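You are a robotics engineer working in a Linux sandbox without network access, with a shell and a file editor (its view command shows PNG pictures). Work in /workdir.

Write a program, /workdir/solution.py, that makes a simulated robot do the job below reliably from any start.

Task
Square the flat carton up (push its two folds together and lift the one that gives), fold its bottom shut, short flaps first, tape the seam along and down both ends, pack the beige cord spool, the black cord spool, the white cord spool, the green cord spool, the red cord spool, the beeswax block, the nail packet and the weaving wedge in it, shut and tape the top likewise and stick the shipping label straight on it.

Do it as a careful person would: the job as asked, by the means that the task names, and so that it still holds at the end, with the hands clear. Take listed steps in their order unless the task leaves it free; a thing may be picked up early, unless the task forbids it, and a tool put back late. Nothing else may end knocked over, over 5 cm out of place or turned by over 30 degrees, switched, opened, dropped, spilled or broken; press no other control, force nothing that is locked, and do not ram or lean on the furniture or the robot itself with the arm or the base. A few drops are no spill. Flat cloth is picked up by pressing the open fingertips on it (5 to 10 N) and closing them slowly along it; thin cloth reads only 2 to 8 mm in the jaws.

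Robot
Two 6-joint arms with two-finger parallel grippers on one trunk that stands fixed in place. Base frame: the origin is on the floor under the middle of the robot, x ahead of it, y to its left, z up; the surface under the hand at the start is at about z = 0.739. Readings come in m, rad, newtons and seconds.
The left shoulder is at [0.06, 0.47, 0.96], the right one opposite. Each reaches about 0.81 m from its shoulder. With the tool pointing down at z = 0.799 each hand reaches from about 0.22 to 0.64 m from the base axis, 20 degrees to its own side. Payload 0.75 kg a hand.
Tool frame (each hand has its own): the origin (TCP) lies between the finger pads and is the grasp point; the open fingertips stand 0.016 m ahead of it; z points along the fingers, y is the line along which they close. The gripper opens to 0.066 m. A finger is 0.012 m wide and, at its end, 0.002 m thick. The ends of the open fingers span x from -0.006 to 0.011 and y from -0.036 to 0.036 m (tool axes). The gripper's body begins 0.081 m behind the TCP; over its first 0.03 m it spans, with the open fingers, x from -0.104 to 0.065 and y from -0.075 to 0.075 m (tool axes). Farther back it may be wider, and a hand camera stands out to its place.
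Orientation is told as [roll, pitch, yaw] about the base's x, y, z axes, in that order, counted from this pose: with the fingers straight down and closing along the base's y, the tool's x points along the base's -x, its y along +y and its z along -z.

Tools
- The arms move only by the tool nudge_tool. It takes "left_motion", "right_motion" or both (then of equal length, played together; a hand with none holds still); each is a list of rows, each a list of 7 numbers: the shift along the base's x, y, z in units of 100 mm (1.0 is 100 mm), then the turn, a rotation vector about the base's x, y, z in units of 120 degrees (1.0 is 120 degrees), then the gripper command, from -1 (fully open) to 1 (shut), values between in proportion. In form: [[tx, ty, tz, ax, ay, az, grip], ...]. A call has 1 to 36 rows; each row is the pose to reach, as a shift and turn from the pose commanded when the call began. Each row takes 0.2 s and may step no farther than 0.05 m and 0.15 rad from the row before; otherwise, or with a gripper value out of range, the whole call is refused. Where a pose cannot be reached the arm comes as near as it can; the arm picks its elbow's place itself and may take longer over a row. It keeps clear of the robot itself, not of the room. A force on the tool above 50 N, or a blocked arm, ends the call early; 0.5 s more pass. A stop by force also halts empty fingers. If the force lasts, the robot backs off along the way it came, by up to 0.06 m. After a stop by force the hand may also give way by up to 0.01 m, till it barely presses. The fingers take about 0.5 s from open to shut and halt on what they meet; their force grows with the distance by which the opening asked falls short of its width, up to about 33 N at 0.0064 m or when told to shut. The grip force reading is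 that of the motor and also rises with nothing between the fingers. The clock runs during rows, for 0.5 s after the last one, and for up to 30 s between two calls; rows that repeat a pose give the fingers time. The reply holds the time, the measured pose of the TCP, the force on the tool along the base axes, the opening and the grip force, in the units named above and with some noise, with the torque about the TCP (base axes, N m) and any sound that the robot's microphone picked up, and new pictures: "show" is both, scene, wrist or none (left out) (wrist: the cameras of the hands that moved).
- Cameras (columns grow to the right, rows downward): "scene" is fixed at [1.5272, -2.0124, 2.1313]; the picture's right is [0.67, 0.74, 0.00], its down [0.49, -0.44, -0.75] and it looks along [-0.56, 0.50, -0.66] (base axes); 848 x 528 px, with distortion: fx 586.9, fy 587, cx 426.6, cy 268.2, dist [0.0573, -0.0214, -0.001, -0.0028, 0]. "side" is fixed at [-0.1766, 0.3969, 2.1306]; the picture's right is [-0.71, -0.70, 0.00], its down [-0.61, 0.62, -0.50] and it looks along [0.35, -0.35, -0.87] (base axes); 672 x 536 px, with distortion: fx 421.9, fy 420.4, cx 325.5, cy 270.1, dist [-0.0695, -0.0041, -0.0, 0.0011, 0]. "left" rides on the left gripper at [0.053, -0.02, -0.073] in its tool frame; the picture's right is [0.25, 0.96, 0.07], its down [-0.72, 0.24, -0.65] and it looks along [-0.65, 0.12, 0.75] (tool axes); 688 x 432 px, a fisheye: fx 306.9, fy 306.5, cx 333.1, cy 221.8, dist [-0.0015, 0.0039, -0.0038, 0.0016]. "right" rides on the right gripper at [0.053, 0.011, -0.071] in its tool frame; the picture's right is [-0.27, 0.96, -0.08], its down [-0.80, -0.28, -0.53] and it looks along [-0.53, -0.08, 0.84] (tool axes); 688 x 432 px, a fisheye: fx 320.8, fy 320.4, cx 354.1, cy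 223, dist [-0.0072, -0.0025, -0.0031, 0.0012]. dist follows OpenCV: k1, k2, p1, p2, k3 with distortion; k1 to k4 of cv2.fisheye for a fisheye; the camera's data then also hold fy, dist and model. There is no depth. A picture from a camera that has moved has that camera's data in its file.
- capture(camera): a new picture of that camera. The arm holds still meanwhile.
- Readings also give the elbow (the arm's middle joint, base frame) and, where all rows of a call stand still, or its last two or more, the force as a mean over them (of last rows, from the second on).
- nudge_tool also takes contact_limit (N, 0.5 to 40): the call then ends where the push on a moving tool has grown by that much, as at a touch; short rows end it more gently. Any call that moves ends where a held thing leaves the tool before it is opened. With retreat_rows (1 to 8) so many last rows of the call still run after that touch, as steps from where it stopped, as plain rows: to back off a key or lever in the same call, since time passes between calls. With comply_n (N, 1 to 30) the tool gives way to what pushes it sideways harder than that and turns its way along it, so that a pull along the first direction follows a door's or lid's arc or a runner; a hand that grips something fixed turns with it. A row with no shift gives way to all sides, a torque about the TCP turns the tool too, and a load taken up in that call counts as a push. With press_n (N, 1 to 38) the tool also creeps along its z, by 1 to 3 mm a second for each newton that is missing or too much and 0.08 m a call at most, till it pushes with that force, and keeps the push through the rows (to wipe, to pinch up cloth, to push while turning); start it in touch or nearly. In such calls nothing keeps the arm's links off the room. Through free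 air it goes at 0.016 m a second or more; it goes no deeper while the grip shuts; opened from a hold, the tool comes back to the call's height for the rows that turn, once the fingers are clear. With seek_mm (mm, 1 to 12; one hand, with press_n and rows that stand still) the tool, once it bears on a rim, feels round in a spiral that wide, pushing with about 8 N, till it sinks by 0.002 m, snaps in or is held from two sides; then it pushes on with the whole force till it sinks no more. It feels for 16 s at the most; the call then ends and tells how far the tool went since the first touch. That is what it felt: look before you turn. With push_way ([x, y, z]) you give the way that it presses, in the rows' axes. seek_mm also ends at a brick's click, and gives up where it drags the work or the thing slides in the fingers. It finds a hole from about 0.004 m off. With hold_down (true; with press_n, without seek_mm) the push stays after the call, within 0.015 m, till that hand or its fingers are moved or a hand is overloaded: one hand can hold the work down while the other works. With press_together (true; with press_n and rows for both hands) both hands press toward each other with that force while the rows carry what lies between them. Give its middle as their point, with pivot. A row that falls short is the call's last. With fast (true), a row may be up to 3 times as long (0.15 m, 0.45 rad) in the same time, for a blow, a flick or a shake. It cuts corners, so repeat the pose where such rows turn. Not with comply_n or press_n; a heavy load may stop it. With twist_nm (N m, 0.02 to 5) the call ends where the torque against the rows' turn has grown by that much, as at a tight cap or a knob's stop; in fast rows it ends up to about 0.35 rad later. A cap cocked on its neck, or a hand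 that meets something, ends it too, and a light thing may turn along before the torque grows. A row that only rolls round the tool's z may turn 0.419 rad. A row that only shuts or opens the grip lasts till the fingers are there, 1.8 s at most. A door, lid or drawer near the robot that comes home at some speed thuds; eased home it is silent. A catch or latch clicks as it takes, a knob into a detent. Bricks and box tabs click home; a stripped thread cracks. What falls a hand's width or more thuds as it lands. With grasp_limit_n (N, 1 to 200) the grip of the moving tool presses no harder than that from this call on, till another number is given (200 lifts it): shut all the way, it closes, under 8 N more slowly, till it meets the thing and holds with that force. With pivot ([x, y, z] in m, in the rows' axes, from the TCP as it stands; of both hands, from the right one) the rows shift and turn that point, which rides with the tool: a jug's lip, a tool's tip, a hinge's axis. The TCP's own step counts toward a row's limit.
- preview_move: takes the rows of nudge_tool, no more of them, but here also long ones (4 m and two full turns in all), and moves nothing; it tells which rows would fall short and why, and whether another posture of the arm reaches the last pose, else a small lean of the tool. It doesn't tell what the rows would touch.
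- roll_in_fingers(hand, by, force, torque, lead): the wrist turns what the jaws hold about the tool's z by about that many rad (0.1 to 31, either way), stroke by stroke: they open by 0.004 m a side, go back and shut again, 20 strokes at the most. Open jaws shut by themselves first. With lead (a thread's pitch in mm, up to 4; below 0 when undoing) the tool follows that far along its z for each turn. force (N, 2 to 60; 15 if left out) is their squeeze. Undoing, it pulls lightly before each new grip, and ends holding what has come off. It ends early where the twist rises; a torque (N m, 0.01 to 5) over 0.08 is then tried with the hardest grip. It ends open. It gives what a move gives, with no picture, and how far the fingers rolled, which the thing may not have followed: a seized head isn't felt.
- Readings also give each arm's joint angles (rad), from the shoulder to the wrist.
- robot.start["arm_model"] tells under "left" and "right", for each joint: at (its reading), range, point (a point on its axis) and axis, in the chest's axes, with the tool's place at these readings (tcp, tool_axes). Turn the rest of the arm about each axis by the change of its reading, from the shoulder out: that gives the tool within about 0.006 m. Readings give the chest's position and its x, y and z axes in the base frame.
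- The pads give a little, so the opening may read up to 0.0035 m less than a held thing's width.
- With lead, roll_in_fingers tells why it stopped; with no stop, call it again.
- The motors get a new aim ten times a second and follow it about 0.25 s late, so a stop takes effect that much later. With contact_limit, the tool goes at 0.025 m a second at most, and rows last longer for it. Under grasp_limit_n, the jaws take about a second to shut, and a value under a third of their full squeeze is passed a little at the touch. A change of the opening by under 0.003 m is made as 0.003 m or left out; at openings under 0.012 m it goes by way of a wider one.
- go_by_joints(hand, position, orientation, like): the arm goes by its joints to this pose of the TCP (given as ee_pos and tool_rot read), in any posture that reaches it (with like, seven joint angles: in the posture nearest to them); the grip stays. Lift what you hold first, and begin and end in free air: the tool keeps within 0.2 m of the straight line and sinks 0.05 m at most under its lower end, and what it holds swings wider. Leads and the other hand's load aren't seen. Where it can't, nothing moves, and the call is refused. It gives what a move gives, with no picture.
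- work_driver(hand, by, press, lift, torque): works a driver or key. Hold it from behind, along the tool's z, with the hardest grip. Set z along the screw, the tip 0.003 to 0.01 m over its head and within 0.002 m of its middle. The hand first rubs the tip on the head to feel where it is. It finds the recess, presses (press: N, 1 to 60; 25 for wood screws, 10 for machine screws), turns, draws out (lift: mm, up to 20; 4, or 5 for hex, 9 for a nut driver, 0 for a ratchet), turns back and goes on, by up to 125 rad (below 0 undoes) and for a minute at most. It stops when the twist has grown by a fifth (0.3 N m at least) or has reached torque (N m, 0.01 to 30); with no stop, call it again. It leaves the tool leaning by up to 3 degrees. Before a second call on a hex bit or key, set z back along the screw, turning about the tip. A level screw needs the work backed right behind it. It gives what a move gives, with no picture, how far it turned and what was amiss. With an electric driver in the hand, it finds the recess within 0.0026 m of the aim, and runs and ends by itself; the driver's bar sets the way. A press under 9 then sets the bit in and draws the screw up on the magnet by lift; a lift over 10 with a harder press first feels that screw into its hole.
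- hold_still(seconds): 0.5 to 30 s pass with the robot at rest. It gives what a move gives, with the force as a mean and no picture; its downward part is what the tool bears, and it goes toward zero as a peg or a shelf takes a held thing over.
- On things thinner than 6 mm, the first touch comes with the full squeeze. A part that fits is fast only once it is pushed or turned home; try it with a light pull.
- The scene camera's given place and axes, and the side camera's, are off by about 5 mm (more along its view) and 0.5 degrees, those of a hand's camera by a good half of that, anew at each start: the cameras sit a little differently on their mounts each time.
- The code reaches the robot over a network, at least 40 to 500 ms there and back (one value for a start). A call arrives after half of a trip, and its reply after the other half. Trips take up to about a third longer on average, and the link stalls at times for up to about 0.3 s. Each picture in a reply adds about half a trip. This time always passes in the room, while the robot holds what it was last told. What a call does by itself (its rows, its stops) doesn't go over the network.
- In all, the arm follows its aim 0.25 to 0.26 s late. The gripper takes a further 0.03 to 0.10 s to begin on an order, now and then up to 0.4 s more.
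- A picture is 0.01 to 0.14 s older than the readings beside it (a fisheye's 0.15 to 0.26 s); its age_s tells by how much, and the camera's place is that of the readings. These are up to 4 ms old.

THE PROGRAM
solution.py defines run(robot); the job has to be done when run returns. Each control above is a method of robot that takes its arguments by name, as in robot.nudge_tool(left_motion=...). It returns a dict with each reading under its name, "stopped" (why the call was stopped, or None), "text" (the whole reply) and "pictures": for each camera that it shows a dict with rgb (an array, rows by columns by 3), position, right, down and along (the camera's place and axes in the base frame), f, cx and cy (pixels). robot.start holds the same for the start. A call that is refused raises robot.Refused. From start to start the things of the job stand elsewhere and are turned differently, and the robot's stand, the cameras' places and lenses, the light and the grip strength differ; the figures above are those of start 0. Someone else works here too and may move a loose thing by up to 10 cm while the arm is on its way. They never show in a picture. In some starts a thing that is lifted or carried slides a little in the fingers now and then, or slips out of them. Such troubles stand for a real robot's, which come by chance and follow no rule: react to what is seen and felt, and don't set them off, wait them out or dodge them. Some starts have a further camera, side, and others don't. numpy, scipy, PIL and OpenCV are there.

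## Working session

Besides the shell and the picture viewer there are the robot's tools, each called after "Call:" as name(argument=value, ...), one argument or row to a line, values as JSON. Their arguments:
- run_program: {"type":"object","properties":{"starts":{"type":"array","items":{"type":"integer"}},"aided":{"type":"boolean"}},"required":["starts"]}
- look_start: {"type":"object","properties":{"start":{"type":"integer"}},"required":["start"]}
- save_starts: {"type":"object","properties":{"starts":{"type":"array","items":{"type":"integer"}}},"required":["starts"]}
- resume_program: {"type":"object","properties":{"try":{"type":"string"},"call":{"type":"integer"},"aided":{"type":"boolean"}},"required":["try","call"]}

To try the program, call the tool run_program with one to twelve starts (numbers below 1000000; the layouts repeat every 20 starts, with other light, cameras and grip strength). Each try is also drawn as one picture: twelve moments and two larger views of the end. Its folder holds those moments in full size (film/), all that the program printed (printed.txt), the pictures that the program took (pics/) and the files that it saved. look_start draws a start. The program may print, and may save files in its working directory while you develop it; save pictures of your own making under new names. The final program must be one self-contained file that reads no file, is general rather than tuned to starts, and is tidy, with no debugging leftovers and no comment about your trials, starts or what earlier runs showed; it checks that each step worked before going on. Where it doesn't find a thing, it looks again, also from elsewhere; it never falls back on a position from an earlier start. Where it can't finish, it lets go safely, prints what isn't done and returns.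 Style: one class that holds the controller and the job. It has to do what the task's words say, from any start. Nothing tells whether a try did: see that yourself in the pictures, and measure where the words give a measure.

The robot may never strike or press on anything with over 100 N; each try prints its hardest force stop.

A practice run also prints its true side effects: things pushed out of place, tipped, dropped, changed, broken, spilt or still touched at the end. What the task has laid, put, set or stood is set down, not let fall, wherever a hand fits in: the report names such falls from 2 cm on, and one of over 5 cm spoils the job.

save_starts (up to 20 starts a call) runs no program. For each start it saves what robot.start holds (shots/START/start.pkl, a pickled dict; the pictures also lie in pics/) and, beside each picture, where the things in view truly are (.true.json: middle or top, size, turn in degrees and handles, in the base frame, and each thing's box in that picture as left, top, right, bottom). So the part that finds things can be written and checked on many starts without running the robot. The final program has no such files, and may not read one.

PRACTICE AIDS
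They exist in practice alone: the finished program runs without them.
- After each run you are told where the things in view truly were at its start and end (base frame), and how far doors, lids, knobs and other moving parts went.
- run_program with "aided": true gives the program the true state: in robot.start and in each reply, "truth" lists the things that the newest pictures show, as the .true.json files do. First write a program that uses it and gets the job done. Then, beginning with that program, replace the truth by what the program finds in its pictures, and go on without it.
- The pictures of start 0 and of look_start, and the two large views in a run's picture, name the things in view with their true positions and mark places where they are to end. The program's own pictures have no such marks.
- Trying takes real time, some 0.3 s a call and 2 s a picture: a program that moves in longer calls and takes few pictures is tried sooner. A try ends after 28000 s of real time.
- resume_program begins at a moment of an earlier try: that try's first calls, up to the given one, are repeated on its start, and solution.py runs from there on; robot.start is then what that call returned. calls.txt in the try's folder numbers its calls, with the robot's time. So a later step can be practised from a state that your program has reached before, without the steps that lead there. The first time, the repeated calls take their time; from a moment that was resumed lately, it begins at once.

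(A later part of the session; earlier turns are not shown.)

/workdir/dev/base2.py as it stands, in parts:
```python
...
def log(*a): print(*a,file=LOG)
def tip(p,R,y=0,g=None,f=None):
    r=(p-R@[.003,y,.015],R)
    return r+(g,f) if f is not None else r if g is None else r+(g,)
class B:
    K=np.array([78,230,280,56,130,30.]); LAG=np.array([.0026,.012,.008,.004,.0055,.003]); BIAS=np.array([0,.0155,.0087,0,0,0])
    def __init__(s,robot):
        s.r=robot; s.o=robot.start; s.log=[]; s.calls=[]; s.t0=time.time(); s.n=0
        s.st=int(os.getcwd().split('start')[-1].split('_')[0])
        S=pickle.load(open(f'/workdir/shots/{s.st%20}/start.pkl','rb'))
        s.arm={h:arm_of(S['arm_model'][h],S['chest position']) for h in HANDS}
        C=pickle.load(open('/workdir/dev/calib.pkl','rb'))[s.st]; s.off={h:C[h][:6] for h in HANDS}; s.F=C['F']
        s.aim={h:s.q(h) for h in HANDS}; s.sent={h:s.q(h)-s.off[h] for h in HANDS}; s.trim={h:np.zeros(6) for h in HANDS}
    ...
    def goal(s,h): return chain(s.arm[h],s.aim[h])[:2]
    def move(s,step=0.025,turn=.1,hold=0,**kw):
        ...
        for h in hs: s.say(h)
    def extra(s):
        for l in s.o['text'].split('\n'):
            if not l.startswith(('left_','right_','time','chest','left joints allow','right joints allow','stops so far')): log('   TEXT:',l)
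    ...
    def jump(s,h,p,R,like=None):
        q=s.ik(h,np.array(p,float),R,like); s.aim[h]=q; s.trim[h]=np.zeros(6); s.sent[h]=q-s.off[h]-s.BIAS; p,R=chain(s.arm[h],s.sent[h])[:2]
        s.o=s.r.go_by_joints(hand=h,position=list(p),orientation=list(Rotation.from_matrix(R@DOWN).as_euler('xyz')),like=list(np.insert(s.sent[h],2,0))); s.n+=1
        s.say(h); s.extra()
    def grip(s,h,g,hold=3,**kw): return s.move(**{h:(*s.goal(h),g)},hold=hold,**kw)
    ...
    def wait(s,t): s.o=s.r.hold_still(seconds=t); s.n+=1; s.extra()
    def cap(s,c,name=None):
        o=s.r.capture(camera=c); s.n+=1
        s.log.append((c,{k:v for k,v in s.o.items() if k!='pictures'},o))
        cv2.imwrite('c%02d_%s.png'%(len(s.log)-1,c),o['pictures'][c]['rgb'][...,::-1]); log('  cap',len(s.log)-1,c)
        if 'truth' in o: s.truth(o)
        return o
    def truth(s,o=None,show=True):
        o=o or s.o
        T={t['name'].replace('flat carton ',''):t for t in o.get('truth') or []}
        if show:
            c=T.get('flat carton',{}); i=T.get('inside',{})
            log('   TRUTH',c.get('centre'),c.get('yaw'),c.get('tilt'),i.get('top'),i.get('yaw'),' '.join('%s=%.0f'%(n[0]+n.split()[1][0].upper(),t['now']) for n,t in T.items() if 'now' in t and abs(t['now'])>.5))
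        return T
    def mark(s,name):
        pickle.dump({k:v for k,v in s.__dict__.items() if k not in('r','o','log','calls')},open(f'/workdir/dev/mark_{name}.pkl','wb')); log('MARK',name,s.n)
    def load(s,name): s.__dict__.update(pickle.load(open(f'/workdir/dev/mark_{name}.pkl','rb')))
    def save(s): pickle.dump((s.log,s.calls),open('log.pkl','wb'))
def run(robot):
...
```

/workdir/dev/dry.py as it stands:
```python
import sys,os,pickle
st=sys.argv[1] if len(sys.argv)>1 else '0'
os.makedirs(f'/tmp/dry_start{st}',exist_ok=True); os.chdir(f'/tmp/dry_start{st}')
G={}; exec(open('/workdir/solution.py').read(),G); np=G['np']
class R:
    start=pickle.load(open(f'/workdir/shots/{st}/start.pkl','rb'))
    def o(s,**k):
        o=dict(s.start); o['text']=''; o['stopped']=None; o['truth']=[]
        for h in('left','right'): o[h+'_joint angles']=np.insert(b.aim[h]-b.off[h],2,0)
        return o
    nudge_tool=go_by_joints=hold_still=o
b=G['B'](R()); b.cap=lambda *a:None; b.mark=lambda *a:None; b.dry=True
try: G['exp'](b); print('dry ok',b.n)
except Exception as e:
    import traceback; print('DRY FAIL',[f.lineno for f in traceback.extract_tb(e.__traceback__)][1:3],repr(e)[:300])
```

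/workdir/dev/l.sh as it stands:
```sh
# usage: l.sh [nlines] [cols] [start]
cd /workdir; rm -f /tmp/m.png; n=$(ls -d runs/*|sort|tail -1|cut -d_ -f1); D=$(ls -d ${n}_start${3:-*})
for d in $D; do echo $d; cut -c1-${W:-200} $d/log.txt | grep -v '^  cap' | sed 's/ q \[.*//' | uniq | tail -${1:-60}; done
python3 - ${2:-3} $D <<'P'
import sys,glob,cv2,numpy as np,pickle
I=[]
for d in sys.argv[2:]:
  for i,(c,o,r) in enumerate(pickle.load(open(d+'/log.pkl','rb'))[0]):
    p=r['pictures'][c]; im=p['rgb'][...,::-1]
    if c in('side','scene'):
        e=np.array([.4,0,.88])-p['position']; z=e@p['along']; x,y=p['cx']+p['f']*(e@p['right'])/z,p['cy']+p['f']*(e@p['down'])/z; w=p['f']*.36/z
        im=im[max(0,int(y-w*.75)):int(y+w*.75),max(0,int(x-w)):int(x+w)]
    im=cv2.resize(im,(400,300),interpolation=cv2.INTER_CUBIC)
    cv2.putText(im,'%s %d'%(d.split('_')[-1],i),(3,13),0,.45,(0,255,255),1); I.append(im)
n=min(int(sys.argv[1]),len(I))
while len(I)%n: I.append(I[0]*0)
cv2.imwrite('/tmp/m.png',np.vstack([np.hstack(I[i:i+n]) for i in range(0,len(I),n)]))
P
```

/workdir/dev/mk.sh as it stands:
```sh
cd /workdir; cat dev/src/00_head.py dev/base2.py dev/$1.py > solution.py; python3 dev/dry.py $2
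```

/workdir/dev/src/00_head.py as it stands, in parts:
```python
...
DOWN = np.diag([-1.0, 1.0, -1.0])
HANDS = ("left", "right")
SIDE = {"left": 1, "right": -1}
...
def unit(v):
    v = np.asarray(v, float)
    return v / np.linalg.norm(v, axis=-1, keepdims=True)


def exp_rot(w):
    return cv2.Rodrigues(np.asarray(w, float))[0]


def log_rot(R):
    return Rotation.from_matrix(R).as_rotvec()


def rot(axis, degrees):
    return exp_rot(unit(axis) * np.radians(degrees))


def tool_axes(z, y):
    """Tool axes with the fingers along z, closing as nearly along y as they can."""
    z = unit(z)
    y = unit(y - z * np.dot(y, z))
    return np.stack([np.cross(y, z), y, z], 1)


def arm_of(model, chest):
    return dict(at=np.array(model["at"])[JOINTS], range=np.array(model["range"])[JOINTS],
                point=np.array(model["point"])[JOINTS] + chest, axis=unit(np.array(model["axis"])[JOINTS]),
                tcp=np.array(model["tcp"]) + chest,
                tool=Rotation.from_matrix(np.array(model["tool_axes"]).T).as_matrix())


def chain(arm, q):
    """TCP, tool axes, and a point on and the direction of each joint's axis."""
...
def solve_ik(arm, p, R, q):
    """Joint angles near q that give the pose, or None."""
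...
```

```bash
cd /workdir && sh dev/l.sh 50 6 | head -46
```

```text
runs/032_start0
   TRUTH [0.403, -0.007, 0.741] -90.0 0 None None rW=90 lW=90
80 20 10
#6 l t64 [0.411 0.13  0.863] e [ 8  1 12] [-1.6 -0.4  0.8] F [-5 15 12] gap0
#6 r t64 [ 0.407 -0.153  0.861] e [10 -4 12] [ 1.8 -0.3 -1.1] F [ -2 -14  11] gap51
85 10 10
#10 l t71 [0.41  0.129 0.862] e [ 7  0 12] [-1.6 -0.5  0.5] F [-4 14 13] gap0
#10 r t71 [ 0.409 -0.152  0.859] e [ 9 -3 10] [ 1.3 -0.5 -0.9] F [ -3 -13  10] gap51
88 0 10
#14 l t78 [0.408 0.128 0.859] e [ 5  0 10] [-1.6 -0.4  0.1] F [-4 14 13] gap0
#14 r t78 [ 0.411 -0.152  0.858] e [ 8 -3  9] [ 1.4 -1.  -1. ] F [ -4 -14  11] gap51
76 35 10
#18 l t86 [0.412 0.13  0.864] e [ 9  2 11] [-1.4 -0.5  0.7] F [-4 13 11] gap0
#18 r t86 [ 0.404 -0.152  0.86 ] e [10 -4 11] [ 1.8 -0.9 -1.2] F [ -2 -14  11] gap50
55 20 18
#22 l t94 [0.41  0.13  0.862] e [7 4 5] [-0.2 -0.8  0.8] F [ 0 17  5] gap0
#22 r t94 [ 0.406 -0.15   0.865] e [ 8 -1 16] [ 2.  -1.9 -0.6] F [ -1 -19  14] gap49
   TRUTH [0.432, -0.006, 0.741] -91.0 0 None None lW=90 rW=90
top 35
   TRUTH [0.432, -0.006, 0.741] -91.0 0 None None rW=89 lW=89 bW=91
#26 l t102 [0.427 0.091 0.927] e [-6 -7 -2] [-0.3  0.3 -0.9] F [-4  0 11] gap0
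   TRUTH [0.458, 0.016, 0.741] -91.0 0 None None rW=80 lW=80 bW=100
top 5
   TRUTH [0.452, 0.086, 0.741] -91.0 0 [0.407, 0.086, 0.828] -91.0 rW=60 bW=120
#29 l t110 [0.43  0.094 0.914] e [ -3   3 -18] [1.7 1.6 0.1] F [-6  7  0] gap0
   TRUTH [0.452, 0.086, 0.741] -91.0 0 [0.407, 0.086, 0.828] -91.0 bW=120 rW=60 lW=60
```

```bash
cd /workdir
python3 - <<'P'
import pickle,numpy as np
exec(open('dev/src/00_head.py').read())
np.set_printoptions(precision=3,suppress=True,linewidth=200)
for d in('024_start3','024_start0','018_start3','020_start0','022_start0','029_start0'):
    st=int(d.split('start')[1]); S=pickle.load(open(f'shots/{st}/start.pkl','rb')); arm={h:arm_of(S['arm_model'][h],S['chest position']) for h in HANDS}
    C=pickle.load(open(f'runs/{d}/log.pkl','rb'))[1]; print(d); k=0
    for i,(h,qs,q0,q1,F) in enumerate(C):
        e=np.linalg.norm(chain(arm[h],qs[-1])[0]-chain(arm[h],q1)[0]); e1=np.linalg.norm(chain(arm[h],qs[1])[0]-chain(arm[h],q0)[0])
        if e>.045 and k<5: print(' ',i,h,len(qs)-1,'end %.3f first %.3f'%(e,e1),qs[-1]-q1,F[:3]); k+=1
P
```

```text
024_start3
  4 left 6 end 0.069 first 0.028 [ 0.127 -0.01  -0.019  0.051  0.011  0.008] [ 2.7 20.4  1.9]
  5 right 6 end 0.049 first 0.022 [ 0.094 -0.015 -0.028  0.036  0.007  0.   ] [ -5.7 -22.7   1.8]
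  6 left 19 end 0.045 first 0.069 [ 0.083 -0.093  0.124  0.07  -0.083  0.02 ] [ 1.6  1.1 -0.9]
  7 right 19 end 0.103 first 0.058 [ 0.057 -0.211 -0.048 -0.222  0.163  0.266] [-1.2 -1.4 -0.1]
024_start0
  4 left 6 end 0.059 first 0.024 [ 0.115 -0.015 -0.02   0.048  0.007  0.003] [-1.1 24.3  1.9]
  5 right 6 end 0.051 first 0.023 [ 0.1   -0.016 -0.024  0.033  0.013  0.005] [  0.4 -22.9   2.2]
018_start3
  4 left 6 end 0.065 first 0.026 [ 0.122 -0.008 -0.02   0.05   0.011  0.004] [-1.3 24.2  1.5]
  5 right 6 end 0.046 first 0.019 [ 0.089 -0.014 -0.029  0.03   0.009  0.007] [ -3.4 -23.9   4.4]
020_start0
  3 right 8 end 0.051 first 0.028 [ 0.076 -0.026  0.007  0.017  0.005  0.007] [17.   0.6  4.4]
  4 left 6 end 0.052 first 0.030 [-0.079  0.046 -0.004 -0.015 -0.03   0.01 ] [-2.3  1.  -0.8]
  5 right 6 end 0.087 first 0.054 [0.141 0.013 0.016 0.007 0.02  0.022] [-5.8 -4.5 -1.8]
  6 left 17 end 0.079 first 0.007 [-0.096  0.104  0.025  0.065 -0.058 -0.086] [-1.2  1.6 -1.1]
  7 right 17 end 0.111 first 0.015 [ 0.156  0.054  0.082  0.036 -0.026 -0.048] [-3.6 -2.3 -0.4]
022_start0
  5 right 6 end 0.059 first 0.036 [0.095 0.    0.021 0.003 0.015 0.002] [20.  -1.4 12.6]
  30 left 20 end 0.048 first 0.012 [0.026 0.056 0.029 0.002 0.022 0.114] [ 2.4  5.2 29.2]
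029_start0
  3 right 6 end 0.048 first 0.018 [ 0.081  0.02  -0.002  0.023 -0.003  0.022] [  2.7 -13.2  22.9]
  9 right 12 end 0.046 first 0.028 [-0.079  0.016  0.003 -0.039 -0.007  0.006] [-7.9  6.7 14.5]
  19 right 12 end 0.047 first 0.032 [-0.08   0.021  0.004 -0.038 -0.005  0.001] [-8.9  5.4 16.5]
  24 right 12 end 0.045 first 0.035 [-0.076  0.023 -0.005 -0.025  0.013 -0.005] [-8.4  4.2 17. ]
```

```bash
cd /workdir && cat > dev/e12.py <<'E'
def exp(b):
    c,u,v=b.F; A0=c+.12*v; zt=c[2]; dry=hasattr(b,'dry')
    cam='side' if 'side' in b.r.start['pictures'] else 'scene'
    y0=np.degrees(np.arctan2(-v[0],v[1])); A1=np.array([.40,.10,zt])
    def side(h,tilt,yaw=0): return rot(Z,yaw)@rot(X,-SIDE[h]*tilt)@DOWN
    def at(a,F,drag=1):
        k=np.interp(a,[14,60],[0,1]); yaw=y0*(1-drag*.6)*(1-k); v=rot(Z,yaw)@Y; A=A0+drag*(min(A0[0],.43)-A0[0])*X; A=A+(A1-A)*k+.085*Y*k*np.interp(a,[60,90],[1,0])
        tl=np.interp(a,[60,90],[26,41]); tr=np.interp(a,[30,90],[30,18])
        a=np.radians(a); P=A-.242*v+.0027*Z+.17*(-v*np.cos(a)+Z*np.sin(a)); e=unit(A-P)
        return tip(A+.003*Z+.002*v,side('left',tl,yaw),f=-F*e),tip(P,side('right',tr,yaw),f=F*e)
    L,Rr=at(2,0,0)
    b.jump('left',L[0]+.02*v+.06*Z,L[1]); b.jump('right',Rr[0]-.02*v+.06*Z,Rr[1])
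    b.move(left=(L[0]+.008*v+.001*Z,L[1],0),right=(Rr[0]-.008*v,Rr[1],0),step=.01,quiet=True)
    def chk():
        b.truth(); assert not b.o['stopped']
    def go(W,**k):
        b.move(left=[w[0] for w in W],right=[w[1] for w in W],**{'step':.005,'quiet':True,**k}); chk()
    def arc(L,**k): go([at(*x) for x in L],**k)
    arc([(2,0,0),(2,5,0),(2,9,0),(2,9)],hold=1); arc([(2,22)],hold=1)
    arc([(6,22),(10,20),(14,15),(20,12),(30,7)])
    if not dry: assert b.truth()['left wall']['now']>15
    arc([(40,4),(50,3),(60,2),(70,2),(80,1),(90,1)],step=.008)
    C=A1-.242*Y+.1727*Z
    def over(a):
        k=np.radians(a-90); A=A1+.003*Z+.242*((np.cos(k)-1)*Y+np.sin(k)*Z); e=unit(A-C)
        return tip(A+.002*Y,side('left',np.interp(a,[90,120],[42,60])),f=-e),tip(C,side('right',np.interp(a,[90,130],[18,45])),f=e)
    go([over(a) for a in(100,110,120,130,137)],step=.008); b.wait(20)
    go([over(a) for a in range(130,89,-10)],step=.008)
    def rt(tilt,g,d=0,f=(0,0,0),yaw=0): return tip(C+d,side('right',tilt,yaw),y=g/2,g=g,f=f)
    k=dict(step=.008,quiet=True)
    b.move(right=[rt(15,g) for g in(0,.015,.03,.045,.066)]+[rt(t,.066) for t in(30,45,60)]+[rt(75,.066,.004*Z),rt(96,.066,.004*Z-.012*Y),rt(90,.066,-.015*Z-.01*Y),rt(86,0,-.05*Z-.01*Y)],**k); chk()
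    b.move(left=[tip(A1+.02*Y+.006*Z,side('left',42),f=0*Z),tip(A1+.03*Y+.12*Z,side('left',45)),tip(A1+.015*Y+.123*Z,side('left',90))],step=.015,quiet=True); b.grip('left',.066,quiet=True); chk()
    def hold(M,roll,yaw,F,gap=0):
        Rb=rot(Z,yaw)@rot(Y,roll); s,t=Rb@Y,Rb@Z; M=np.array(M)+zt*Z+.035*t
        return tip(M+(.1237+gap)*s,Rb@side('left',90,10),f=-F*s),tip(M-(.1237+gap)*s,side('right',86,yaw*.8),f=F*s)
    go([hold([.40,-.02,.088],0,0,7)],hold=2); b.cap(cam)
    go([hold([.40,-.02,.12],5,0,7),hold([.40,-.02,.17],30,5,7),hold([.39,-.02,.18],60,20,7),hold([.38,-.02,.15],90,35,7)],step=.01,turn=.07,quiet=False); b.cap(cam)
    go([hold([.38,-.02,.135],90,35,7)],quiet=False)
    go([hold([.38,-.02,.135],90,35,0,.02)]); b.cap(cam); b.mark('up%d'%b.st)
E
sh dev/mk.sh e12; python3 dev/dry.py 3
```

```text
DRY FAIL [243, 223] RuntimeError('no ik left wp3 8/9 [0.329 0.114 0.889] [ 0.834  0.374  2.463  2.962  1.11  -0.064]')
DRY FAIL [243, 223] RuntimeError('no ik left wp3 8/9 [0.329 0.114 0.892] [ 0.834  0.362  2.465  2.961  1.1   -0.062]')
```

Call:
run_program(
  starts=[0,3,11],
  aided=true,
)

```text
start 0: the program ran to its end; ended at 72 s after 15 calls; force stops 0; side effects: mo carton right is still touched; mo carton left is still touched; picture: runs/033_start0/film.png
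truly, at the start (base frame, m): flat carton middle [0.435, 0.1, 0.741], turned -93.0 degrees; beige cord spool middle [0.423, 0.411, 0.761], turned -72.0 degrees; flat carton inside top [0.39, 0.102, 0.828], turned -93.0 degrees; black cord spool middle [0.318, 0.325, 0.761], turned -52.0 degrees; white cord spool middle [0.34, 0.416, 0.761], turned 34.0 degrees; green cord spool middle [0.618, 0.433, 0.761], turned 58.0 degrees; red cord spool middle [0.554, 0.403, 0.761], turned 98.0 degrees; beeswax block middle [0.501, 0.32, 0.751], turned -81.0 degrees; nail packet middle [0.411, 0.338, 0.755], turned -13.0 degrees; weaving wedge middle [0.619, 0.325, 0.749], turned -83.0 degrees; shipping label middle [0.565, -0.292, 0.814], turned -93.0 degrees; flat carton back bottom flap middle [0.332, -0.065, 0.751], turned to 0.0 degrees (shut 90.0, open 0.0); flat carton front bottom flap middle [0.341, 0.105, 0.741], turned to 0.0 degrees (shut 90.0, open 0.0); flat carton left bottom flap middle [0.347, 0.14, 0.748], turned to 0.0 degrees (shut 90.0, open 0.0); flat carton back wall middle [0.426, -0.07, 0.751], turned to 178.0 degrees (shut 90.0, open 0.0); flat carton left wall middle [0.436, 0.135, 0.748], turned to 2.0 degrees (shut 90.0, open 0.0)
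truly, at the end (base frame, m): flat carton middle [0.406, -0.018, 0.742], turned -91.0 degrees; beige cord spool middle [0.423, 0.411, 0.761], turned -72.0 degrees; flat carton inside top [0.361, -0.017, 0.828], turned -91.0 degrees; black cord spool middle [0.318, 0.325, 0.761], turned -52.0 degrees; white cord spool middle [0.34, 0.416, 0.761], turned 34.0 degrees; green cord spool middle [0.618, 0.433, 0.761], turned 58.0 degrees; red cord spool middle [0.554, 0.403, 0.761], turned 98.0 degrees; beeswax block middle [0.501, 0.32, 0.751], turned -81.0 degrees; nail packet middle [0.411, 0.338, 0.755], turned -13.0 degrees; weaving wedge middle [0.619, 0.325, 0.749], turned -83.0 degrees; shipping label middle [0.565, -0.292, 0.814], turned -93.0 degrees; flat carton left wall middle [0.408, 0.104, 0.828], turned to 89.6 degrees (shut 90.0, open 0.0); flat carton right wall middle [0.404, -0.14, 0.829], turned to 89.6 degrees (shut 90.0, open 0.0); flat carton left bottom flap middle [0.319, 0.106, 0.828], turned to 0.0 degrees (shut 90.0, open 0.0); flat carton right top flap middle [0.494, -0.142, 0.829], turned to -0.0 degrees (shut 90.0, open 0.0); flat carton right bottom flap middle [0.314, -0.138, 0.829], turned to -0.0 degrees (shut 90.0, open 0.0)
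truly, parts that move: flat carton back bottom flap turns from 90 (shut) to 0 (open) degrees: 0 at the start, 0 to 0 on the way, 0 at the end; flat carton front bottom flap turns from 90 (shut) to 0 (open) degrees: 0 at the start, 0 to 0 on the way, 0 at the end; flat carton left bottom flap turns from 90 (shut) to 0 (open) degrees: 0 at the start, 0 to 0 on the way, 0 at the end; flat carton back wall turns from 90 (shut) to 0 (open) degrees: 178 at the start, 45 to 178 on the way, 90.4 at the end; flat carton left wall turns from 90 (shut) to 0 (open) degrees: 2 at the start, 2 to 135 on the way, 89.6 at the end; flat carton left top flap turns from 90 (shut) to 0 (open) degrees: 0 at the start, 0 to 0 on the way, 0 at the end; flat carton front top flap turns from 90 (shut) to 0 (open) degrees: 0 at the start, 0 to 0.3 on the way, 0.3 at the end; flat carton back top flap turns from 90 (shut) to 0 (open) degrees: 0 at the start, 0 to 0 on the way, 0 at the end

start 3: the program ran to its end; ended at 71 s after 15 calls; force stops 0; side effects: mo carton right is still touched; mo carton left is still touched; picture: runs/033_start3/film.png
truly, at the start (base frame, m): flat carton middle [0.458, 0.104, 0.744], turned -97.0 degrees; beige cord spool middle [0.557, 0.399, 0.763], turned -100.0 degrees; flat carton inside top [0.414, 0.11, 0.831], turned -97.0 degrees; black cord spool middle [0.459, 0.385, 0.763], turned -62.0 degrees; white cord spool middle [0.329, 0.388, 0.763], turned 26.0 degrees; green cord spool middle [0.421, 0.277, 0.763], turned 36.0 degrees; red cord spool middle [0.537, 0.479, 0.763], turned 126.0 degrees; beeswax block middle [0.622, 0.322, 0.754], turned 97.0 degrees; nail packet middle [0.423, 0.511, 0.758], turned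 27.0 degrees; weaving wedge middle [0.517, 0.281, 0.753], turned 91.0 degrees; shipping label middle [0.635, -0.277, 0.818], turned -101.0 degrees; flat carton back bottom flap middle [0.343, -0.052, 0.754], turned to 0.0 degrees (shut 90.0, open 0.0); flat carton front bottom flap middle [0.365, 0.116, 0.744], turned to 0.0 degrees (shut 90.0, open 0.0); flat carton left bottom flap middle [0.373, 0.15, 0.751], turned to 0.0 degrees (shut 90.0, open 0.0); flat carton back wall middle [0.436, -0.064, 0.754], turned to 178.0 degrees (shut 90.0, open 0.0); flat carton left wall middle [0.462, 0.139, 0.751], turned to 2.0 degrees (shut 90.0, open 0.0)
truly, at the end (base frame, m): flat carton middle [0.407, -0.017, 0.745], turned -94.0 degrees; beige cord spool middle [0.557, 0.399, 0.763], turned -100.0 degrees; black cord spool middle [0.459, 0.385, 0.763], turned -62.0 degrees; white cord spool middle [0.329, 0.388, 0.763], turned 26.0 degrees; green cord spool middle [0.404, 0.259, 0.769], turned 9.0 degrees; red cord spool middle [0.537, 0.479, 0.763], turned 126.0 degrees; beeswax block middle [0.622, 0.322, 0.754], turned 97.0 degrees; nail packet middle [0.423, 0.511, 0.758], turned 27.0 degrees; weaving wedge middle [0.517, 0.281, 0.753], turned 91.0 degrees; shipping label middle [0.635, -0.277, 0.818], turned -101.0 degrees; flat carton left wall middle [0.416, 0.103, 0.831], turned to 88.5 degrees (shut 90.0, open 0.0); flat carton right wall middle [0.399, -0.14, 0.833], turned to 88.4 degrees (shut 90.0, open 0.0); flat carton left bottom flap middle [0.326, 0.109, 0.831], turned to 0.0 degrees (shut 90.0, open 0.0); flat carton right top flap middle [0.489, -0.147, 0.833], turned to -0.0 degrees (shut 90.0, open 0.0); flat carton left top flap middle [0.505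, 0.096, 0.831], turned to 0.0 degrees (shut 90.0, open 0.0); flat carton right bottom flap middle [0.309, -0.134, 0.833], turned to -0.0 degrees (shut 90.0, open 0.0)
truly, parts that move: flat carton back bottom flap turns from 90 (shut) to 0 (open) degrees: 0 at the start, 0 to 0 on the way, 0 at the end; flat carton front bottom flap turns from 90 (shut) to 0 (open) degrees: 0 at the start, 0 to 0 on the way, 0 at the end; flat carton left bottom flap turns from 90 (shut) to 0 (open) degrees: 0 at the start, 0 to 0 on the way, 0 at the end; flat carton back wall turns from 90 (shut) to 0 (open) degrees: 178 at the start, 45 to 178 on the way, 91.6 at the end; flat carton left wall turns from 90 (shut) to 0 (open) degrees: 2 at the start, 2 to 135 on the way, 88.5 at the end; flat carton left top flap turns from 90 (shut) to 0 (open) degrees: 0 at the start, 0 to 0 on the way, 0 at the end; flat carton front top flap turns from 90 (shut) to 0 (open) degrees: 0 at the start, 0 to 0 on the way, 0 at the end; flat carton back top flap turns from 90 (shut) to 0 (open) degrees: 0 at the start, 0 to 0 on the way, 0 at the end

start 11: the program ran to its end; ended at 67 s after 15 calls; force stops 0; side effects: mo carton right is still touched; mo carton left is still touched; picture: runs/033_start11/film.png
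truly, at the start (base frame, m): flat carton middle [0.445, 0.098, 0.739], turned -89.0 degrees; beige cord spool middle [0.322, 0.342, 0.757], turned -84.0 degrees; flat carton inside top [0.401, 0.097, 0.825], turned -89.0 degrees; black cord spool middle [0.421, 0.413, 0.757], turned -47.0 degrees; white cord spool middle [0.498, 0.418, 0.757], turned -9.0 degrees; green cord spool middle [0.325, 0.413, 0.757], turned 54.0 degrees; red cord spool middle [0.406, 0.348, 0.757], turned 126.0 degrees; beeswax block middle [0.502, 0.314, 0.749], turned -100.0 degrees; nail packet middle [0.628, 0.395, 0.752], turned -69.0 degrees; weaving wedge middle [0.604, 0.262, 0.747], turned -107.0 degrees; shipping label middle [0.603, -0.284, 0.812], turned -89.0 degrees; flat carton front bottom flap middle [0.351, 0.096, 0.739], turned to 0.0 degrees (shut 90.0, open 0.0); flat carton back bottom flap middle [0.355, -0.074, 0.748], turned to 0.0 degrees (shut 90.0, open 0.0); flat carton left bottom flap middle [0.355, 0.131, 0.746], turned to 0.0 degrees (shut 90.0, open 0.0); flat carton back wall middle [0.449, -0.072, 0.748], turned to 178.0 degrees (shut 90.0, open 0.0); flat carton left wall middle [0.444, 0.133, 0.746], turned to 2.0 degrees (shut 90.0, open 0.0)
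truly, at the end (base frame, m): flat carton middle [0.406, -0.017, 0.739], turned -90.0 degrees; beige cord spool middle [0.322, 0.342, 0.757], turned -84.0 degrees; flat carton inside top [0.362, -0.016, 0.826], turned -90.0 degrees; black cord spool middle [0.421, 0.413, 0.757], turned -47.0 degrees; white cord spool middle [0.498, 0.418, 0.757], turned -9.0 degrees; green cord spool middle [0.325, 0.413, 0.757], turned 54.0 degrees; red cord spool middle [0.406, 0.348, 0.757], turned 126.0 degrees; beeswax block middle [0.502, 0.314, 0.749], turned -100.0 degrees; nail packet middle [0.628, 0.395, 0.752], turned -69.0 degrees; weaving wedge middle [0.604, 0.262, 0.747], turned -107.0 degrees; shipping label middle [0.603, -0.284, 0.812], turned -89.0 degrees; flat carton left wall middle [0.407, 0.105, 0.826], turned to 89.5 degrees (shut 90.0, open 0.0); flat carton right wall middle [0.406, -0.139, 0.827], turned to 89.5 degrees (shut 90.0, open 0.0); flat carton left bottom flap middle [0.317, 0.105, 0.826], turned to 0.0 degrees (shut 90.0, open 0.0); flat carton right top flap middle [0.496, -0.139, 0.827], turned to -0.0 degrees (shut 90.0, open 0.0); flat carton right bottom flap middle [0.316, -0.138, 0.827], turned to -0.0 degrees (shut 90.0, open 0.0)
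truly, parts that move: flat carton front bottom flap turns from 90 (shut) to 0 (open) degrees: 0 at the start, 0 to 0 on the way, 0 at the end; flat carton back bottom flap turns from 90 (shut) to 0 (open) degrees: 0 at the start, 0 to 0 on the way, 0 at the end; flat carton left bottom flap turns from 90 (shut) to 0 (open) degrees: 0 at the start, 0 to 0 on the way, 0 at the end; flat carton back wall turns from 90 (shut) to 0 (open) degrees: 178 at the start, 45 to 178 on the way, 90.5 at the end; flat carton left wall turns from 90 (shut) to 0 (open) degrees: 2 at the start, 2 to 135 on the way, 89.5 at the end; flat carton left top flap turns from 90 (shut) to 0 (open) degrees: 0 at the start, 0 to 0 on the way, 0 at the end; flat carton front top flap turns from 90 (shut) to 0 (open) degrees: 0 at the start, 0 to 0.3 on the way, 0.3 at the end; flat carton back top flap turns from 90 (shut) to 0 (open) degrees: 0 at the start, 0 to 0 on the way, 0 at the end
```

```bash
cd /workdir && sh dev/l.sh 16 3
```

```text
runs/033_start0
   TRUTH [0.417, 0.089, 0.741] -91.0 0 [0.373, 0.089, 0.828] -91.0 lW=29 bW=151
   TRUTH [0.402, -0.017, 0.742] -89.0 1 [0.357, -0.019, 0.829] -89.0 lW=89 bW=91
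   TRUTH [0.401, -0.05, 0.831] -91.0 48 [0.357, -0.115, 0.889] -91.0 lW=135 bW=45
   TRUTH [0.399, -0.02, 0.745] -90.0 2 [0.355, -0.023, 0.832] -90.0 lW=92 bW=88
   TRUTH [0.399, -0.024, 0.741] -91.0 0 [0.354, -0.023, 0.828] -91.0 lW=92 bW=88
   TRUTH [0.406, -0.018, 0.742] -91.0 0 [0.361, -0.017, 0.828] -91.0 lW=90 bW=90
t=False); b.cap(cam)
    ~~^^^^^^^^^^^^^^^^^^^^^^^^^^^^^^^^^^^^^^^^^^^^^^^^^^^^^^^^^^^^^^^^^^^^^^^^^^^^^^^^^^^^^^^^^^^^^^^^^^^^^^^^^^^^^^^^^^^^^^^^^^^^^^^^^^^^^^^^^^^^^^^^^^
  File "solution.py", line 223, in go
    b.move(left=[w[0] for w in W],right=[w[1] for w in W],**{'step':.005,'quiet':True,**k}); chk()
    ~~~~~~^^^^^^^^^^^^^^^^^^^^^^^^^^^^^^^^^^^^^^^^^^^^^^^^^^^^^^^^^^^^^^^^^^^^^^^^^^^^^^^^^
  File "solution.py", line 116, in move
    if qq is None: raise RuntimeError(f'no ik {h} wp{k} {i}/{n} {g[0]} {q[h]}')
                   ^^^^^^^^^^^^^^^^^^^^^^^^^^^^^^^^^^^^^^^^^^^^^^^^^^^^^^^^^^^^
RuntimeError: no ik left wp3 8/9 [0.329 0.114 0.889] [ 0.834  0.374  2.463  2.962  1.11  -0.064]

runs/033_start11
   TRUTH [0.42, 0.087, 0.739] -90.0 0 [0.375, 0.087, 0.826] -90.0 lW=30 bW=150
   TRUTH [0.402, -0.015, 0.74] -90.0 0 [0.357, -0.015, 0.826] -90.0 lW=88 bW=92
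   TRUTH [0.401, -0.054, 0.826] -91.0 45 [0.357, -0.115, 0.887] -91.0 lW=135 bW=45
   TRUTH [0.4, -0.022, 0.739] -90.0 0 [0.355, -0.022, 0.825] -90.0 lW=92 bW=88
   TRUTH [0.4, -0.025, 0.739] -90.0 0 [0.356, -0.025, 0.825] -90.0 lW=93 bW=87
   TRUTH [0.406, -0.017, 0.739] -90.0 0 [0.362, -0.016, 0.826] -90.0 lW=90 bW=90
t=False); b.cap(cam)
    ~~^^^^^^^^^^^^^^^^^^^^^^^^^^^^^^^^^^^^^^^^^^^^^^^^^^^^^^^^^^^^^^^^^^^^^^^^^^^^^^^^^^^^^^^^^^^^^^^^^^^^^^^^^^^^^^^^^^^^^^^^^^^^^^^^^^^^^^^^^^^^^^^^^^
  File "solution.py", line 223, in go
    b.move(left=[w[0] for w in W],right=[w[1] for w in W],**{'step':.005,'quiet':True,**k}); chk()
    ~~~~~~^^^^^^^^^^^^^^^^^^^^^^^^^^^^^^^^^^^^^^^^^^^^^^^^^^^^^^^^^^^^^^^^^^^^^^^^^^^^^^^^^
  File "solution.py", line 116, in move
    if qq is None: raise RuntimeError(f'no ik {h} wp{k} {i}/{n} {g[0]} {q[h]}')
                   ^^^^^^^^^^^^^^^^^^^^^^^^^^^^^^^^^^^^^^^^^^^^^^^^^^^^^^^^^^^^
RuntimeError: no ik left wp3 8/9 [0.329 0.114 0.887] [ 0.834  0.382  2.462  2.962  1.117 -0.066]

runs/033_start3
   TRUTH [0.403, -0.056, 0.831] -91.0 45 [0.357, -0.117, 0.891] -91.0 lW=135 bW=45
   TRUTH [0.401, -0.052, 0.761] -90.0 8 [0.356, -0.064, 0.847] -90.0 lW=108 bW=72
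   TRUTH [0.408, -0.046, 0.752] -92.0 3 [0.363, -0.04, 0.839] -92.0 lW=92 bW=88
   TRUTH [0.4, -0.03, 0.744] -93.0 0 [0.355, -0.027, 0.831] -93.0 lW=92 bW=88
   TRUTH [0.407, -0.017, 0.745] -94.0 0 [0.363, -0.014, 0.832] -94.0 lW=88 bW=92
   TRUTH [0.407, -0.017, 0.745] -94.0 0 [0.363, -0.014, 0.832] -94.0 lW=88
t=False); b.cap(cam)
    ~~^^^^^^^^^^^^^^^^^^^^^^^^^^^^^^^^^^^^^^^^^^^^^^^^^^^^^^^^^^^^^^^^^^^^^^^^^^^^^^^^^^^^^^^^^^^^^^^^^^^^^^^^^^^^^^^^^^^^^^^^^^^^^^^^^^^^^^^^^^^^^^^^^^
  File "solution.py", line 223, in go
    b.move(left=[w[0] for w in W],right=[w[1] for w in W],**{'step':.005,'quiet':True,**k}); chk()
    ~~~~~~^^^^^^^^^^^^^^^^^^^^^^^^^^^^^^^^^^^^^^^^^^^^^^^^^^^^^^^^^^^^^^^^^^^^^^^^^^^^^^^^^
  File "solution.py", line 116, in move
    if qq is None: raise RuntimeError(f'no ik {h} wp{k} {i}/{n} {g[0]} {q[h]}')
                   ^^^^^^^^^^^^^^^^^^^^^^^^^^^^^^^^^^^^^^^^^^^^^^^^^^^^^^^^^^^^
RuntimeError: no ik left wp3 8/9 [0.329 0.114 0.892] [ 0.834  0.362  2.465  2.961  1.1   -0.062]
```

View /tmp/m.png

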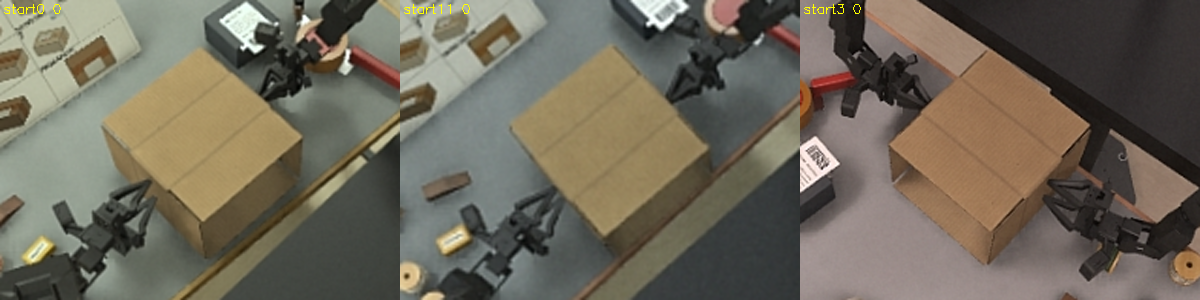

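```bash
cd /workdir && python3 - <<'P'
s=open('dev/base2.py').read()
s=s.replace("""    def extra(s):
""","""    def resume(s,run,n): s.__dict__.update(pickle.load(open(f'/workdir/runs/{run}/state.pkl','rb'))[n])
    def keep(s):
        import copy; STATE[s.n]=copy.deepcopy({k:v for k,v in s.__dict__.items() if k not in('r','o','log','calls','cap','mark')})
    def follow(s,h,q,path):
        p0,R0=path[0][:2]; Q=[q]
        for g in path[1:]:
            w=log_rot(g[1]@R0.T); n=int(max(np.linalg.norm(g[0]-p0)/.03,np.linalg.norm(w)/.1))+1
            for i in range(1,n+1):
                q=solve_ik(s.arm[h],p0+(g[0]-p0)*i/n,exp_rot(w*i/n)@R0,q)
                if q is None: return None
                Q.append(q)
            p0,R0=g[:2]
        return np.array(Q)
    def ready(s,h,path):
        best=[]
        for q4 in(0,1.5,-1.5,2.8,-2.8):
            for q5 in(1,-1):
                for q6 in(-2,0,2):
                    q=solve_ik(s.arm[h],path[0][0],path[0][1],np.array([.5,.4,1.6,q4,q5,q6]))
                    if q is None or any(np.abs(q-x[1]).max()<.1 for x in best): continue
                    Q=s.follow(h,q,path)
                    best.append((1e9 if Q is None else np.abs(q-s.aim[h]).sum()+1/np.abs(Q[:,4]).min(),q,Q))
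        c,q,Q=min(best,key=lambda x:x[0]); assert Q is not None,'no posture '+h
        log('ready',h,Q.min(0).round(1),Q.max(0).round(1)); s.jump(h,*path[0][:2],like=q)
    def extra(s):
        s.keep()
""").replace("class B:","STATE={}\nclass B:").replace("def save(s): ","def save(s): pickle.dump(STATE,open('state.pkl','wb')); ").replace("        if 'truth' in o: s.truth(o)\n","        s.keep()\n        if 'truth' in o: s.truth(o); s.o['truth']=o['truth']\n")
open('dev/base2.py','w').write(s)
s=open('dev/e12.py').read()
s=s.replace("90,35,","90,28,")
open('dev/e12.py','w').write(s)
P
cat > dev/e15.py <<'E'
def flaps(b,O,yaw,H):
    dry=hasattr(b,'dry'); s=rot(Z,yaw)@Y; n=np.cross(s,Z); M=O+H*Z
    def chk(): b.truth(); assert not b.o['stopped']
    def mv(**k): b.move(**{'step':.008,'quiet':True,**k}); chk()
    def on(d,half,a,r,up=0,out=0):
        a=np.radians(a); return M+up*Z+d*(half+out-r*np.sin(a)+.004*np.cos(a))+Z*(r*np.cos(a)+.004*np.sin(a))
    RL=rot(s,8)@rot(n,-20)@tool_axes(-Z,-s)
    def L(P): return tip(P,RL,y=-.034,g=.066)
    def RS(t): return rot(Z,-12)@rot(n,t)@tool_axes(-Z,-n)
    def Rr(a,out=0): return tip(on(-s,.12,a,np.interp(a,[50,90],[.068,.052]),out=out),RS(55),g=0)
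    def RN(p): return rot(s,-90+p)@tool_axes(-Z,s)
    def near(a,out=0,f=0): return tip(on(-n,.085,a,.06,.0045,out+.002)-.0*s,RN(np.interp(a,[40,90],[15,40])),f=-f*Z)
    LF=rot(s,10)@rot(n,-40)@tool_axes(-Z,n)
    def far(a,out=0,f=0): return tip(on(n,.085,a,np.interp(a,[30,90],[.065,.05]),.0045,out)+.02*s,LF,y=.034,f=-f*Z)
    l1=[L(on(s,.12,0,.14,out=.04)),L(on(s,.12,0,.07,out=.02))]; l2=[L(on(s,.12,a,.07)) for a in range(0,101,10)]; l3=[L(M+.02*s-.026*Z+.005*n)]
    l4=[L(M+.02*s+.03*Z+.012*n),L(M+.05*s+.12*Z+.02*n)]; l5=[(far(0,.02)[0]+.06*Z,LF),far(0,.02)]; l6=[far(a) for a in range(0,91,10)]
    r1=[Rr(0,.09),Rr(0,.02)]; r2=[Rr(a) for a in range(0,101,10)]; r3=[tip(M-.10*s+.03*Z,RS(55)),tip(M-.17*s+.06*Z,RS(55)),tip(M-.15*s-.14*n+.06*Z,RN(15)),near(0,.03)]
    r4=[near(a) for a in(0,10,20,30,42)]; r5=[near(50),near(70)]; r6=[near(80),near(90),near(90,f=5)]
    b.ready('left',l1+l2+l3+l4+l5+l6); b.ready('right',r1+r2+r3+r4+r5+r6)
    mv(left=l1,right=r1,step=.02); mv(left=l2,right=r2); mv(left=l3,quiet=False); b.cap('side')
    mv(right=r3,step=.025); mv(right=r4,quiet=False); b.cap('side')
    mv(left=l4,right=r5,step=.012); mv(right=r6); b.cap('side')
    mv(left=l5,step=.02); mv(left=l6+[far(90,f=4)],quiet=False); b.cap('side')
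    mv(right=[near(90),(near(90)[0]+.08*Z-.08*n,RN(40))],step=.02); b.cap('side'); b.cap('right')
stand=exp
def exp(b):
    stand(b); s=rot(Z,28)@Y
    b.move(left=[(b.goal('left')[0]+d,b.goal('left')[1]) for d in(.01*s+.03*Z,.03*s+.2*Z)],right=(b.goal('right')[0]-.06*s+.12*Z-.03*X,b.goal('right')[1]))
    flaps(b,np.array([.382,-.018,b.F[0][2]]),28,.1824)
E
cat dev/e12.py dev/e15.py > dev/e16.py; sh dev/mk.sh e16; grep ready /tmp/dry_start0/log.txt
```

```text
dry ok 30
ready left [ 0.7  0.1  0.8  0.2  0.5 -1.8] [ 0.9  0.7  1.6  0.5  1.5 -0.4]
ready right [ 0.2 -0.3  1.4 -2.2 -1.5 -1.6] [ 1.5  0.5  2.7  2.  -0.5  1.4]
```

Call:
run_program(
  starts=[0],
  aided=true,
)

```text
start 0: the program ran to its end; ended at 139 s after 39 calls; force stops 0; side effects: mo carton left bottom is still touched; mo carton front bottom is still touched; picture: runs/034_start0/film.png
truly, at the start (base frame, m): flat carton middle [0.435, 0.1, 0.741], turned -93.0 degrees; beige cord spool middle [0.423, 0.411, 0.761], turned -72.0 degrees; flat carton inside top [0.39, 0.102, 0.828], turned -93.0 degrees; black cord spool middle [0.318, 0.325, 0.761], turned -52.0 degrees; white cord spool middle [0.34, 0.416, 0.761], turned 34.0 degrees; green cord spool middle [0.618, 0.433, 0.761], turned 58.0 degrees; red cord spool middle [0.554, 0.403, 0.761], turned 98.0 degrees; beeswax block middle [0.501, 0.32, 0.751], turned -81.0 degrees; nail packet middle [0.411, 0.338, 0.755], turned -13.0 degrees; weaving wedge middle [0.619, 0.325, 0.749], turned -83.0 degrees; shipping label middle [0.565, -0.292, 0.814], turned -93.0 degrees; flat carton back bottom flap middle [0.332, -0.065, 0.751], turned to 0.0 degrees (shut 90.0, open 0.0); flat carton front bottom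 flap middle [0.341, 0.105, 0.741], turned to 0.0 degrees (shut 90.0, open 0.0); flat carton left bottom flap middle [0.347, 0.14, 0.748], turned to 0.0 degrees (shut 90.0, open 0.0); flat carton back wall middle [0.426, -0.07, 0.751], turned to 178.0 degrees (shut 90.0, open 0.0); flat carton left wall middle [0.436, 0.135, 0.748], turned to 2.0 degrees (shut 90.0, open 0.0)
truly, at the end (base frame, m): flat carton middle [0.367, -0.032, 0.876], turned -35.0 degrees; beige cord spool middle [0.423, 0.411, 0.761], turned -72.0 degrees; flat carton inside top [0.417, 0.039, 0.92], turned -35.0 degrees; black cord spool middle [0.318, 0.325, 0.761], turned -52.0 degrees; white cord spool middle [0.34, 0.416, 0.761], turned 34.0 degrees; green cord spool middle [0.618, 0.433, 0.761], turned 58.0 degrees; red cord spool middle [0.554, 0.403, 0.761], turned 98.0 degrees; beeswax block middle [0.501, 0.32, 0.751], turned -81.0 degrees; nail packet middle [0.411, 0.338, 0.755], turned -13.0 degrees; weaving wedge middle [0.619, 0.325, 0.749], turned -83.0 degrees; shipping label middle [0.565, -0.293, 0.814], turned -93.0 degrees; flat carton front bottom flap middle [0.367, -0.034, 0.969], turned to -1.9 degrees (shut 90.0, open 0.0); flat carton left bottom flap middle [0.354, 0.082, 0.927], turned to 83.5 degrees (shut 90.0, open 0.0); flat carton right bottom flap middle [0.491, -0.012, 0.947], turned to 54.5 degrees (shut 90.0, open 0.0); flat carton left wall middle [0.319, 0.107, 0.876], turned to 88.2 degrees (shut 90.0, open 0.0); flat carton back bottom flap middle [0.471, 0.107, 0.969], turned to 0.0 degrees (shut 90.0, open 0.0)
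truly, parts that move: flat carton back bottom flap turns from 90 (shut) to 0 (open) degrees: 0 at the start, 0 to 0 on the way, 0 at the end; flat carton front bottom flap turns from 90 (shut) to 0 (open) degrees: 0 at the start, -2 to 3.8 on the way, -1.9 at the end; flat carton left bottom flap turns from 90 (shut) to 0 (open) degrees: 0 at the start, 0 to 114.2 on the way, 83.5 at the end; flat carton back wall turns from 90 (shut) to 0 (open) degrees: 178 at the start, 45 to 178 on the way, 92.4 at the end; flat carton left wall turns from 90 (shut) to 0 (open) degrees: 2 at the start, 2 to 135 on the way, 88.2 at the end; flat carton left top flap turns from 90 (shut) to 0 (open) degrees: 0 at the start, 0 to 0 on the way, 0 at the end; flat carton front top flap turns from 90 (shut) to 0 (open) degrees: 0 at the start, -0.1 to 0.3 on the way, -0.1 at the end; flat carton back top flap turns from 90 (shut) to 0 (open) degrees: 0 at the start, 0 to 0 on the way, 0 at the end
```

```bash
cd /workdir && sh dev/l.sh 44 4
```

```text
runs/034_start0
#1 l t2 [0.444 0.249 0.819] e [-2  1  4] [ 0.   0.  -0.3] F [-4  1  2] gap66
#2 r t5 [ 0.422 -0.218  0.817] e [ 1  1 -3] [-0.6  0.5  0.3] F [ 4  2 -3] gap66
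   TRUTH [0.427, 0.102, 0.741] -91.0 0 [0.382, 0.103, 0.828] -91.0 lW=2 bW=178
   TRUTH [0.417, 0.089, 0.741] -91.0 0 [0.373, 0.089, 0.828] -91.0 lW=29 bW=151
   TRUTH [0.402, -0.016, 0.742] -89.0 1 [0.358, -0.018, 0.829] -89.0 lW=88 bW=92
   TRUTH [0.401, -0.05, 0.831] -91.0 48 [0.357, -0.115, 0.89] -91.0 lW=135 bW=45
   TRUTH [0.399, -0.02, 0.745] -90.0 2 [0.355, -0.023, 0.832] -90.0 lW=92 bW=88
   TRUTH [0.399, -0.023, 0.741] -91.0 0 [0.354, -0.023, 0.828] -91.0 lW=91 bW=89
   TRUTH [0.405, -0.018, 0.741] -91.0 0 [0.36, -0.017, 0.828] -91.0 lW=90 bW=90
#16 l t79 [0.348 0.12  0.89 ] e [2 1 2] [-0.1 -0.3  0. ] F [-2  6  3] gap66
#16 r t79 [ 0.478 -0.129  0.886] e [ 1 -4 -4] [-0.3  0.4 -0.4] F [-3 -9  2] gap0
   TRUTH [0.307, -0.06, 0.885] -63.0 90 [0.385, -0.022, 0.929] -63.0 lW=91 bW=89
   TRUTH [0.307, -0.06, 0.884] -63.0 90 [0.385, -0.022, 0.929] -63.0 lW=91 rW=91
#18 l t81 [0.349 0.119 0.879] e [4 0 6] [-0.7 -0.5  0.3] F [-7 12  7] gap66
#18 r t81 [ 0.482 -0.129  0.879] e [ 5 -4  4] [-0.1 -0.2 -0.3] F [ -2 -10   9] gap0
   TRUTH [0.31, -0.061, 0.876] -63.0 90 [0.387, -0.022, 0.92] -63.0 lW=91 rW=91
   TRUTH [0.302, -0.055, 0.876] -63.0 90 [0.38, -0.015, 0.92] -63.0 lW=90 rW=90
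MARK up0 20
#21 l t87 [0.323 0.165 1.077] e [1 2 4] [-0.2 -0.2 -0. ] F [ 2  0 -4] gap66
#21 r t87 [ 0.484 -0.197  0.99 ] e [-1 -1 -5] [-0.5  0.7  0. ] F [ 9  2 -4] gap0
ready left [ 0.7  0.1  0.8  0.2  0.5 -1.8] [ 0.9  0.7  1.6  0.5  1.5 -0.4]
#22 l t91 [0.318 0.106 1.09 ] e [0 2 3] [-0.4 -0.3  0.4] F [-4  6 -3] gap66
ready right [ 0.2 -0.3  1.4 -2.2 -1.5 -1.6] [ 1.5  0.5  2.7  2.  -0.5  1.4]
#23 r t97 [ 0.484 -0.217  1.003] e [-1  0  3] [-0.2 -0.7 -0.1] F [-6 -1 -1] gap0
   TRUTH [0.302, -0.055, 0.876] -63.0 90 [0.38, -0.015, 0.92] -63.0 rW=90 lW=90
   TRUTH [0.307, -0.062, 0.876] -63.0 90 [0.385, -0.023, 0.92] -63.0 rB=99 lB=99 rW=90
#26 l t106 [ 0.39  -0.021  0.924] e [0 0 3] [-0.3 -0.1 -0.1] F [-6  7  2] gap66
   TRUTH [0.319, -0.082, 0.876] -66.0 90 [0.398, -0.047, 0.92] -66.0 rB=98 lB=114 rW=90 bW=90
   TRUTH [0.319, -0.082, 0.876] -66.0 90 [0.398, -0.047, 0.92] -66.0 rB=98 lB=114 bW=90
   TRUTH [0.319, -0.082, 0.876] -66.0 90 [0.398, -0.047, 0.92] -66.0 lB=114 bW=90 lW=90
#29 r t117 [ 0.324 -0.046  0.982] e [-2  2  2] [ 0.4 -0.2  0.4] F [-3 -6  2] gap0
   TRUTH [0.351, -0.062, 0.876] -56.0 90 [0.423, -0.014, 0.92] -56.0 fB=4 lB=111 rB=55 lW=88 bW=92
   TRUTH [0.368, -0.046, 0.876] -57.0 90 [0.441, 0.0, 0.92] -57.0 fB=1 lB=70 rB=55 lW=88
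   TRUTH [0.372, -0.042, 0.876] -58.0 90 [0.445, 0.003, 0.92] -58.0 fB=1 lB=69 rB=55 lW=88
   TRUTH [0.372, -0.042, 0.876] -58.0 90 [0.445, 0.003, 0.92] -58.0 fB=1 lB=69 rB=55
#35 l t134 [0.375 0.011 0.943] e [ 2  3 -6] [0.3 0.6 0.5] F [1 0 5] gap66
   TRUTH [0.367, -0.032, 0.876] -35.0 90 [0.417, 0.039, 0.92] -35.0 fB=-2 lB=83 rB=54 lW=88
   TRUTH [0.367, -0.032, 0.876] -35.0 90 [0.417, 0.039, 0.92] -35.0 fB=-2 lB=84 rB=54 lW=88
```

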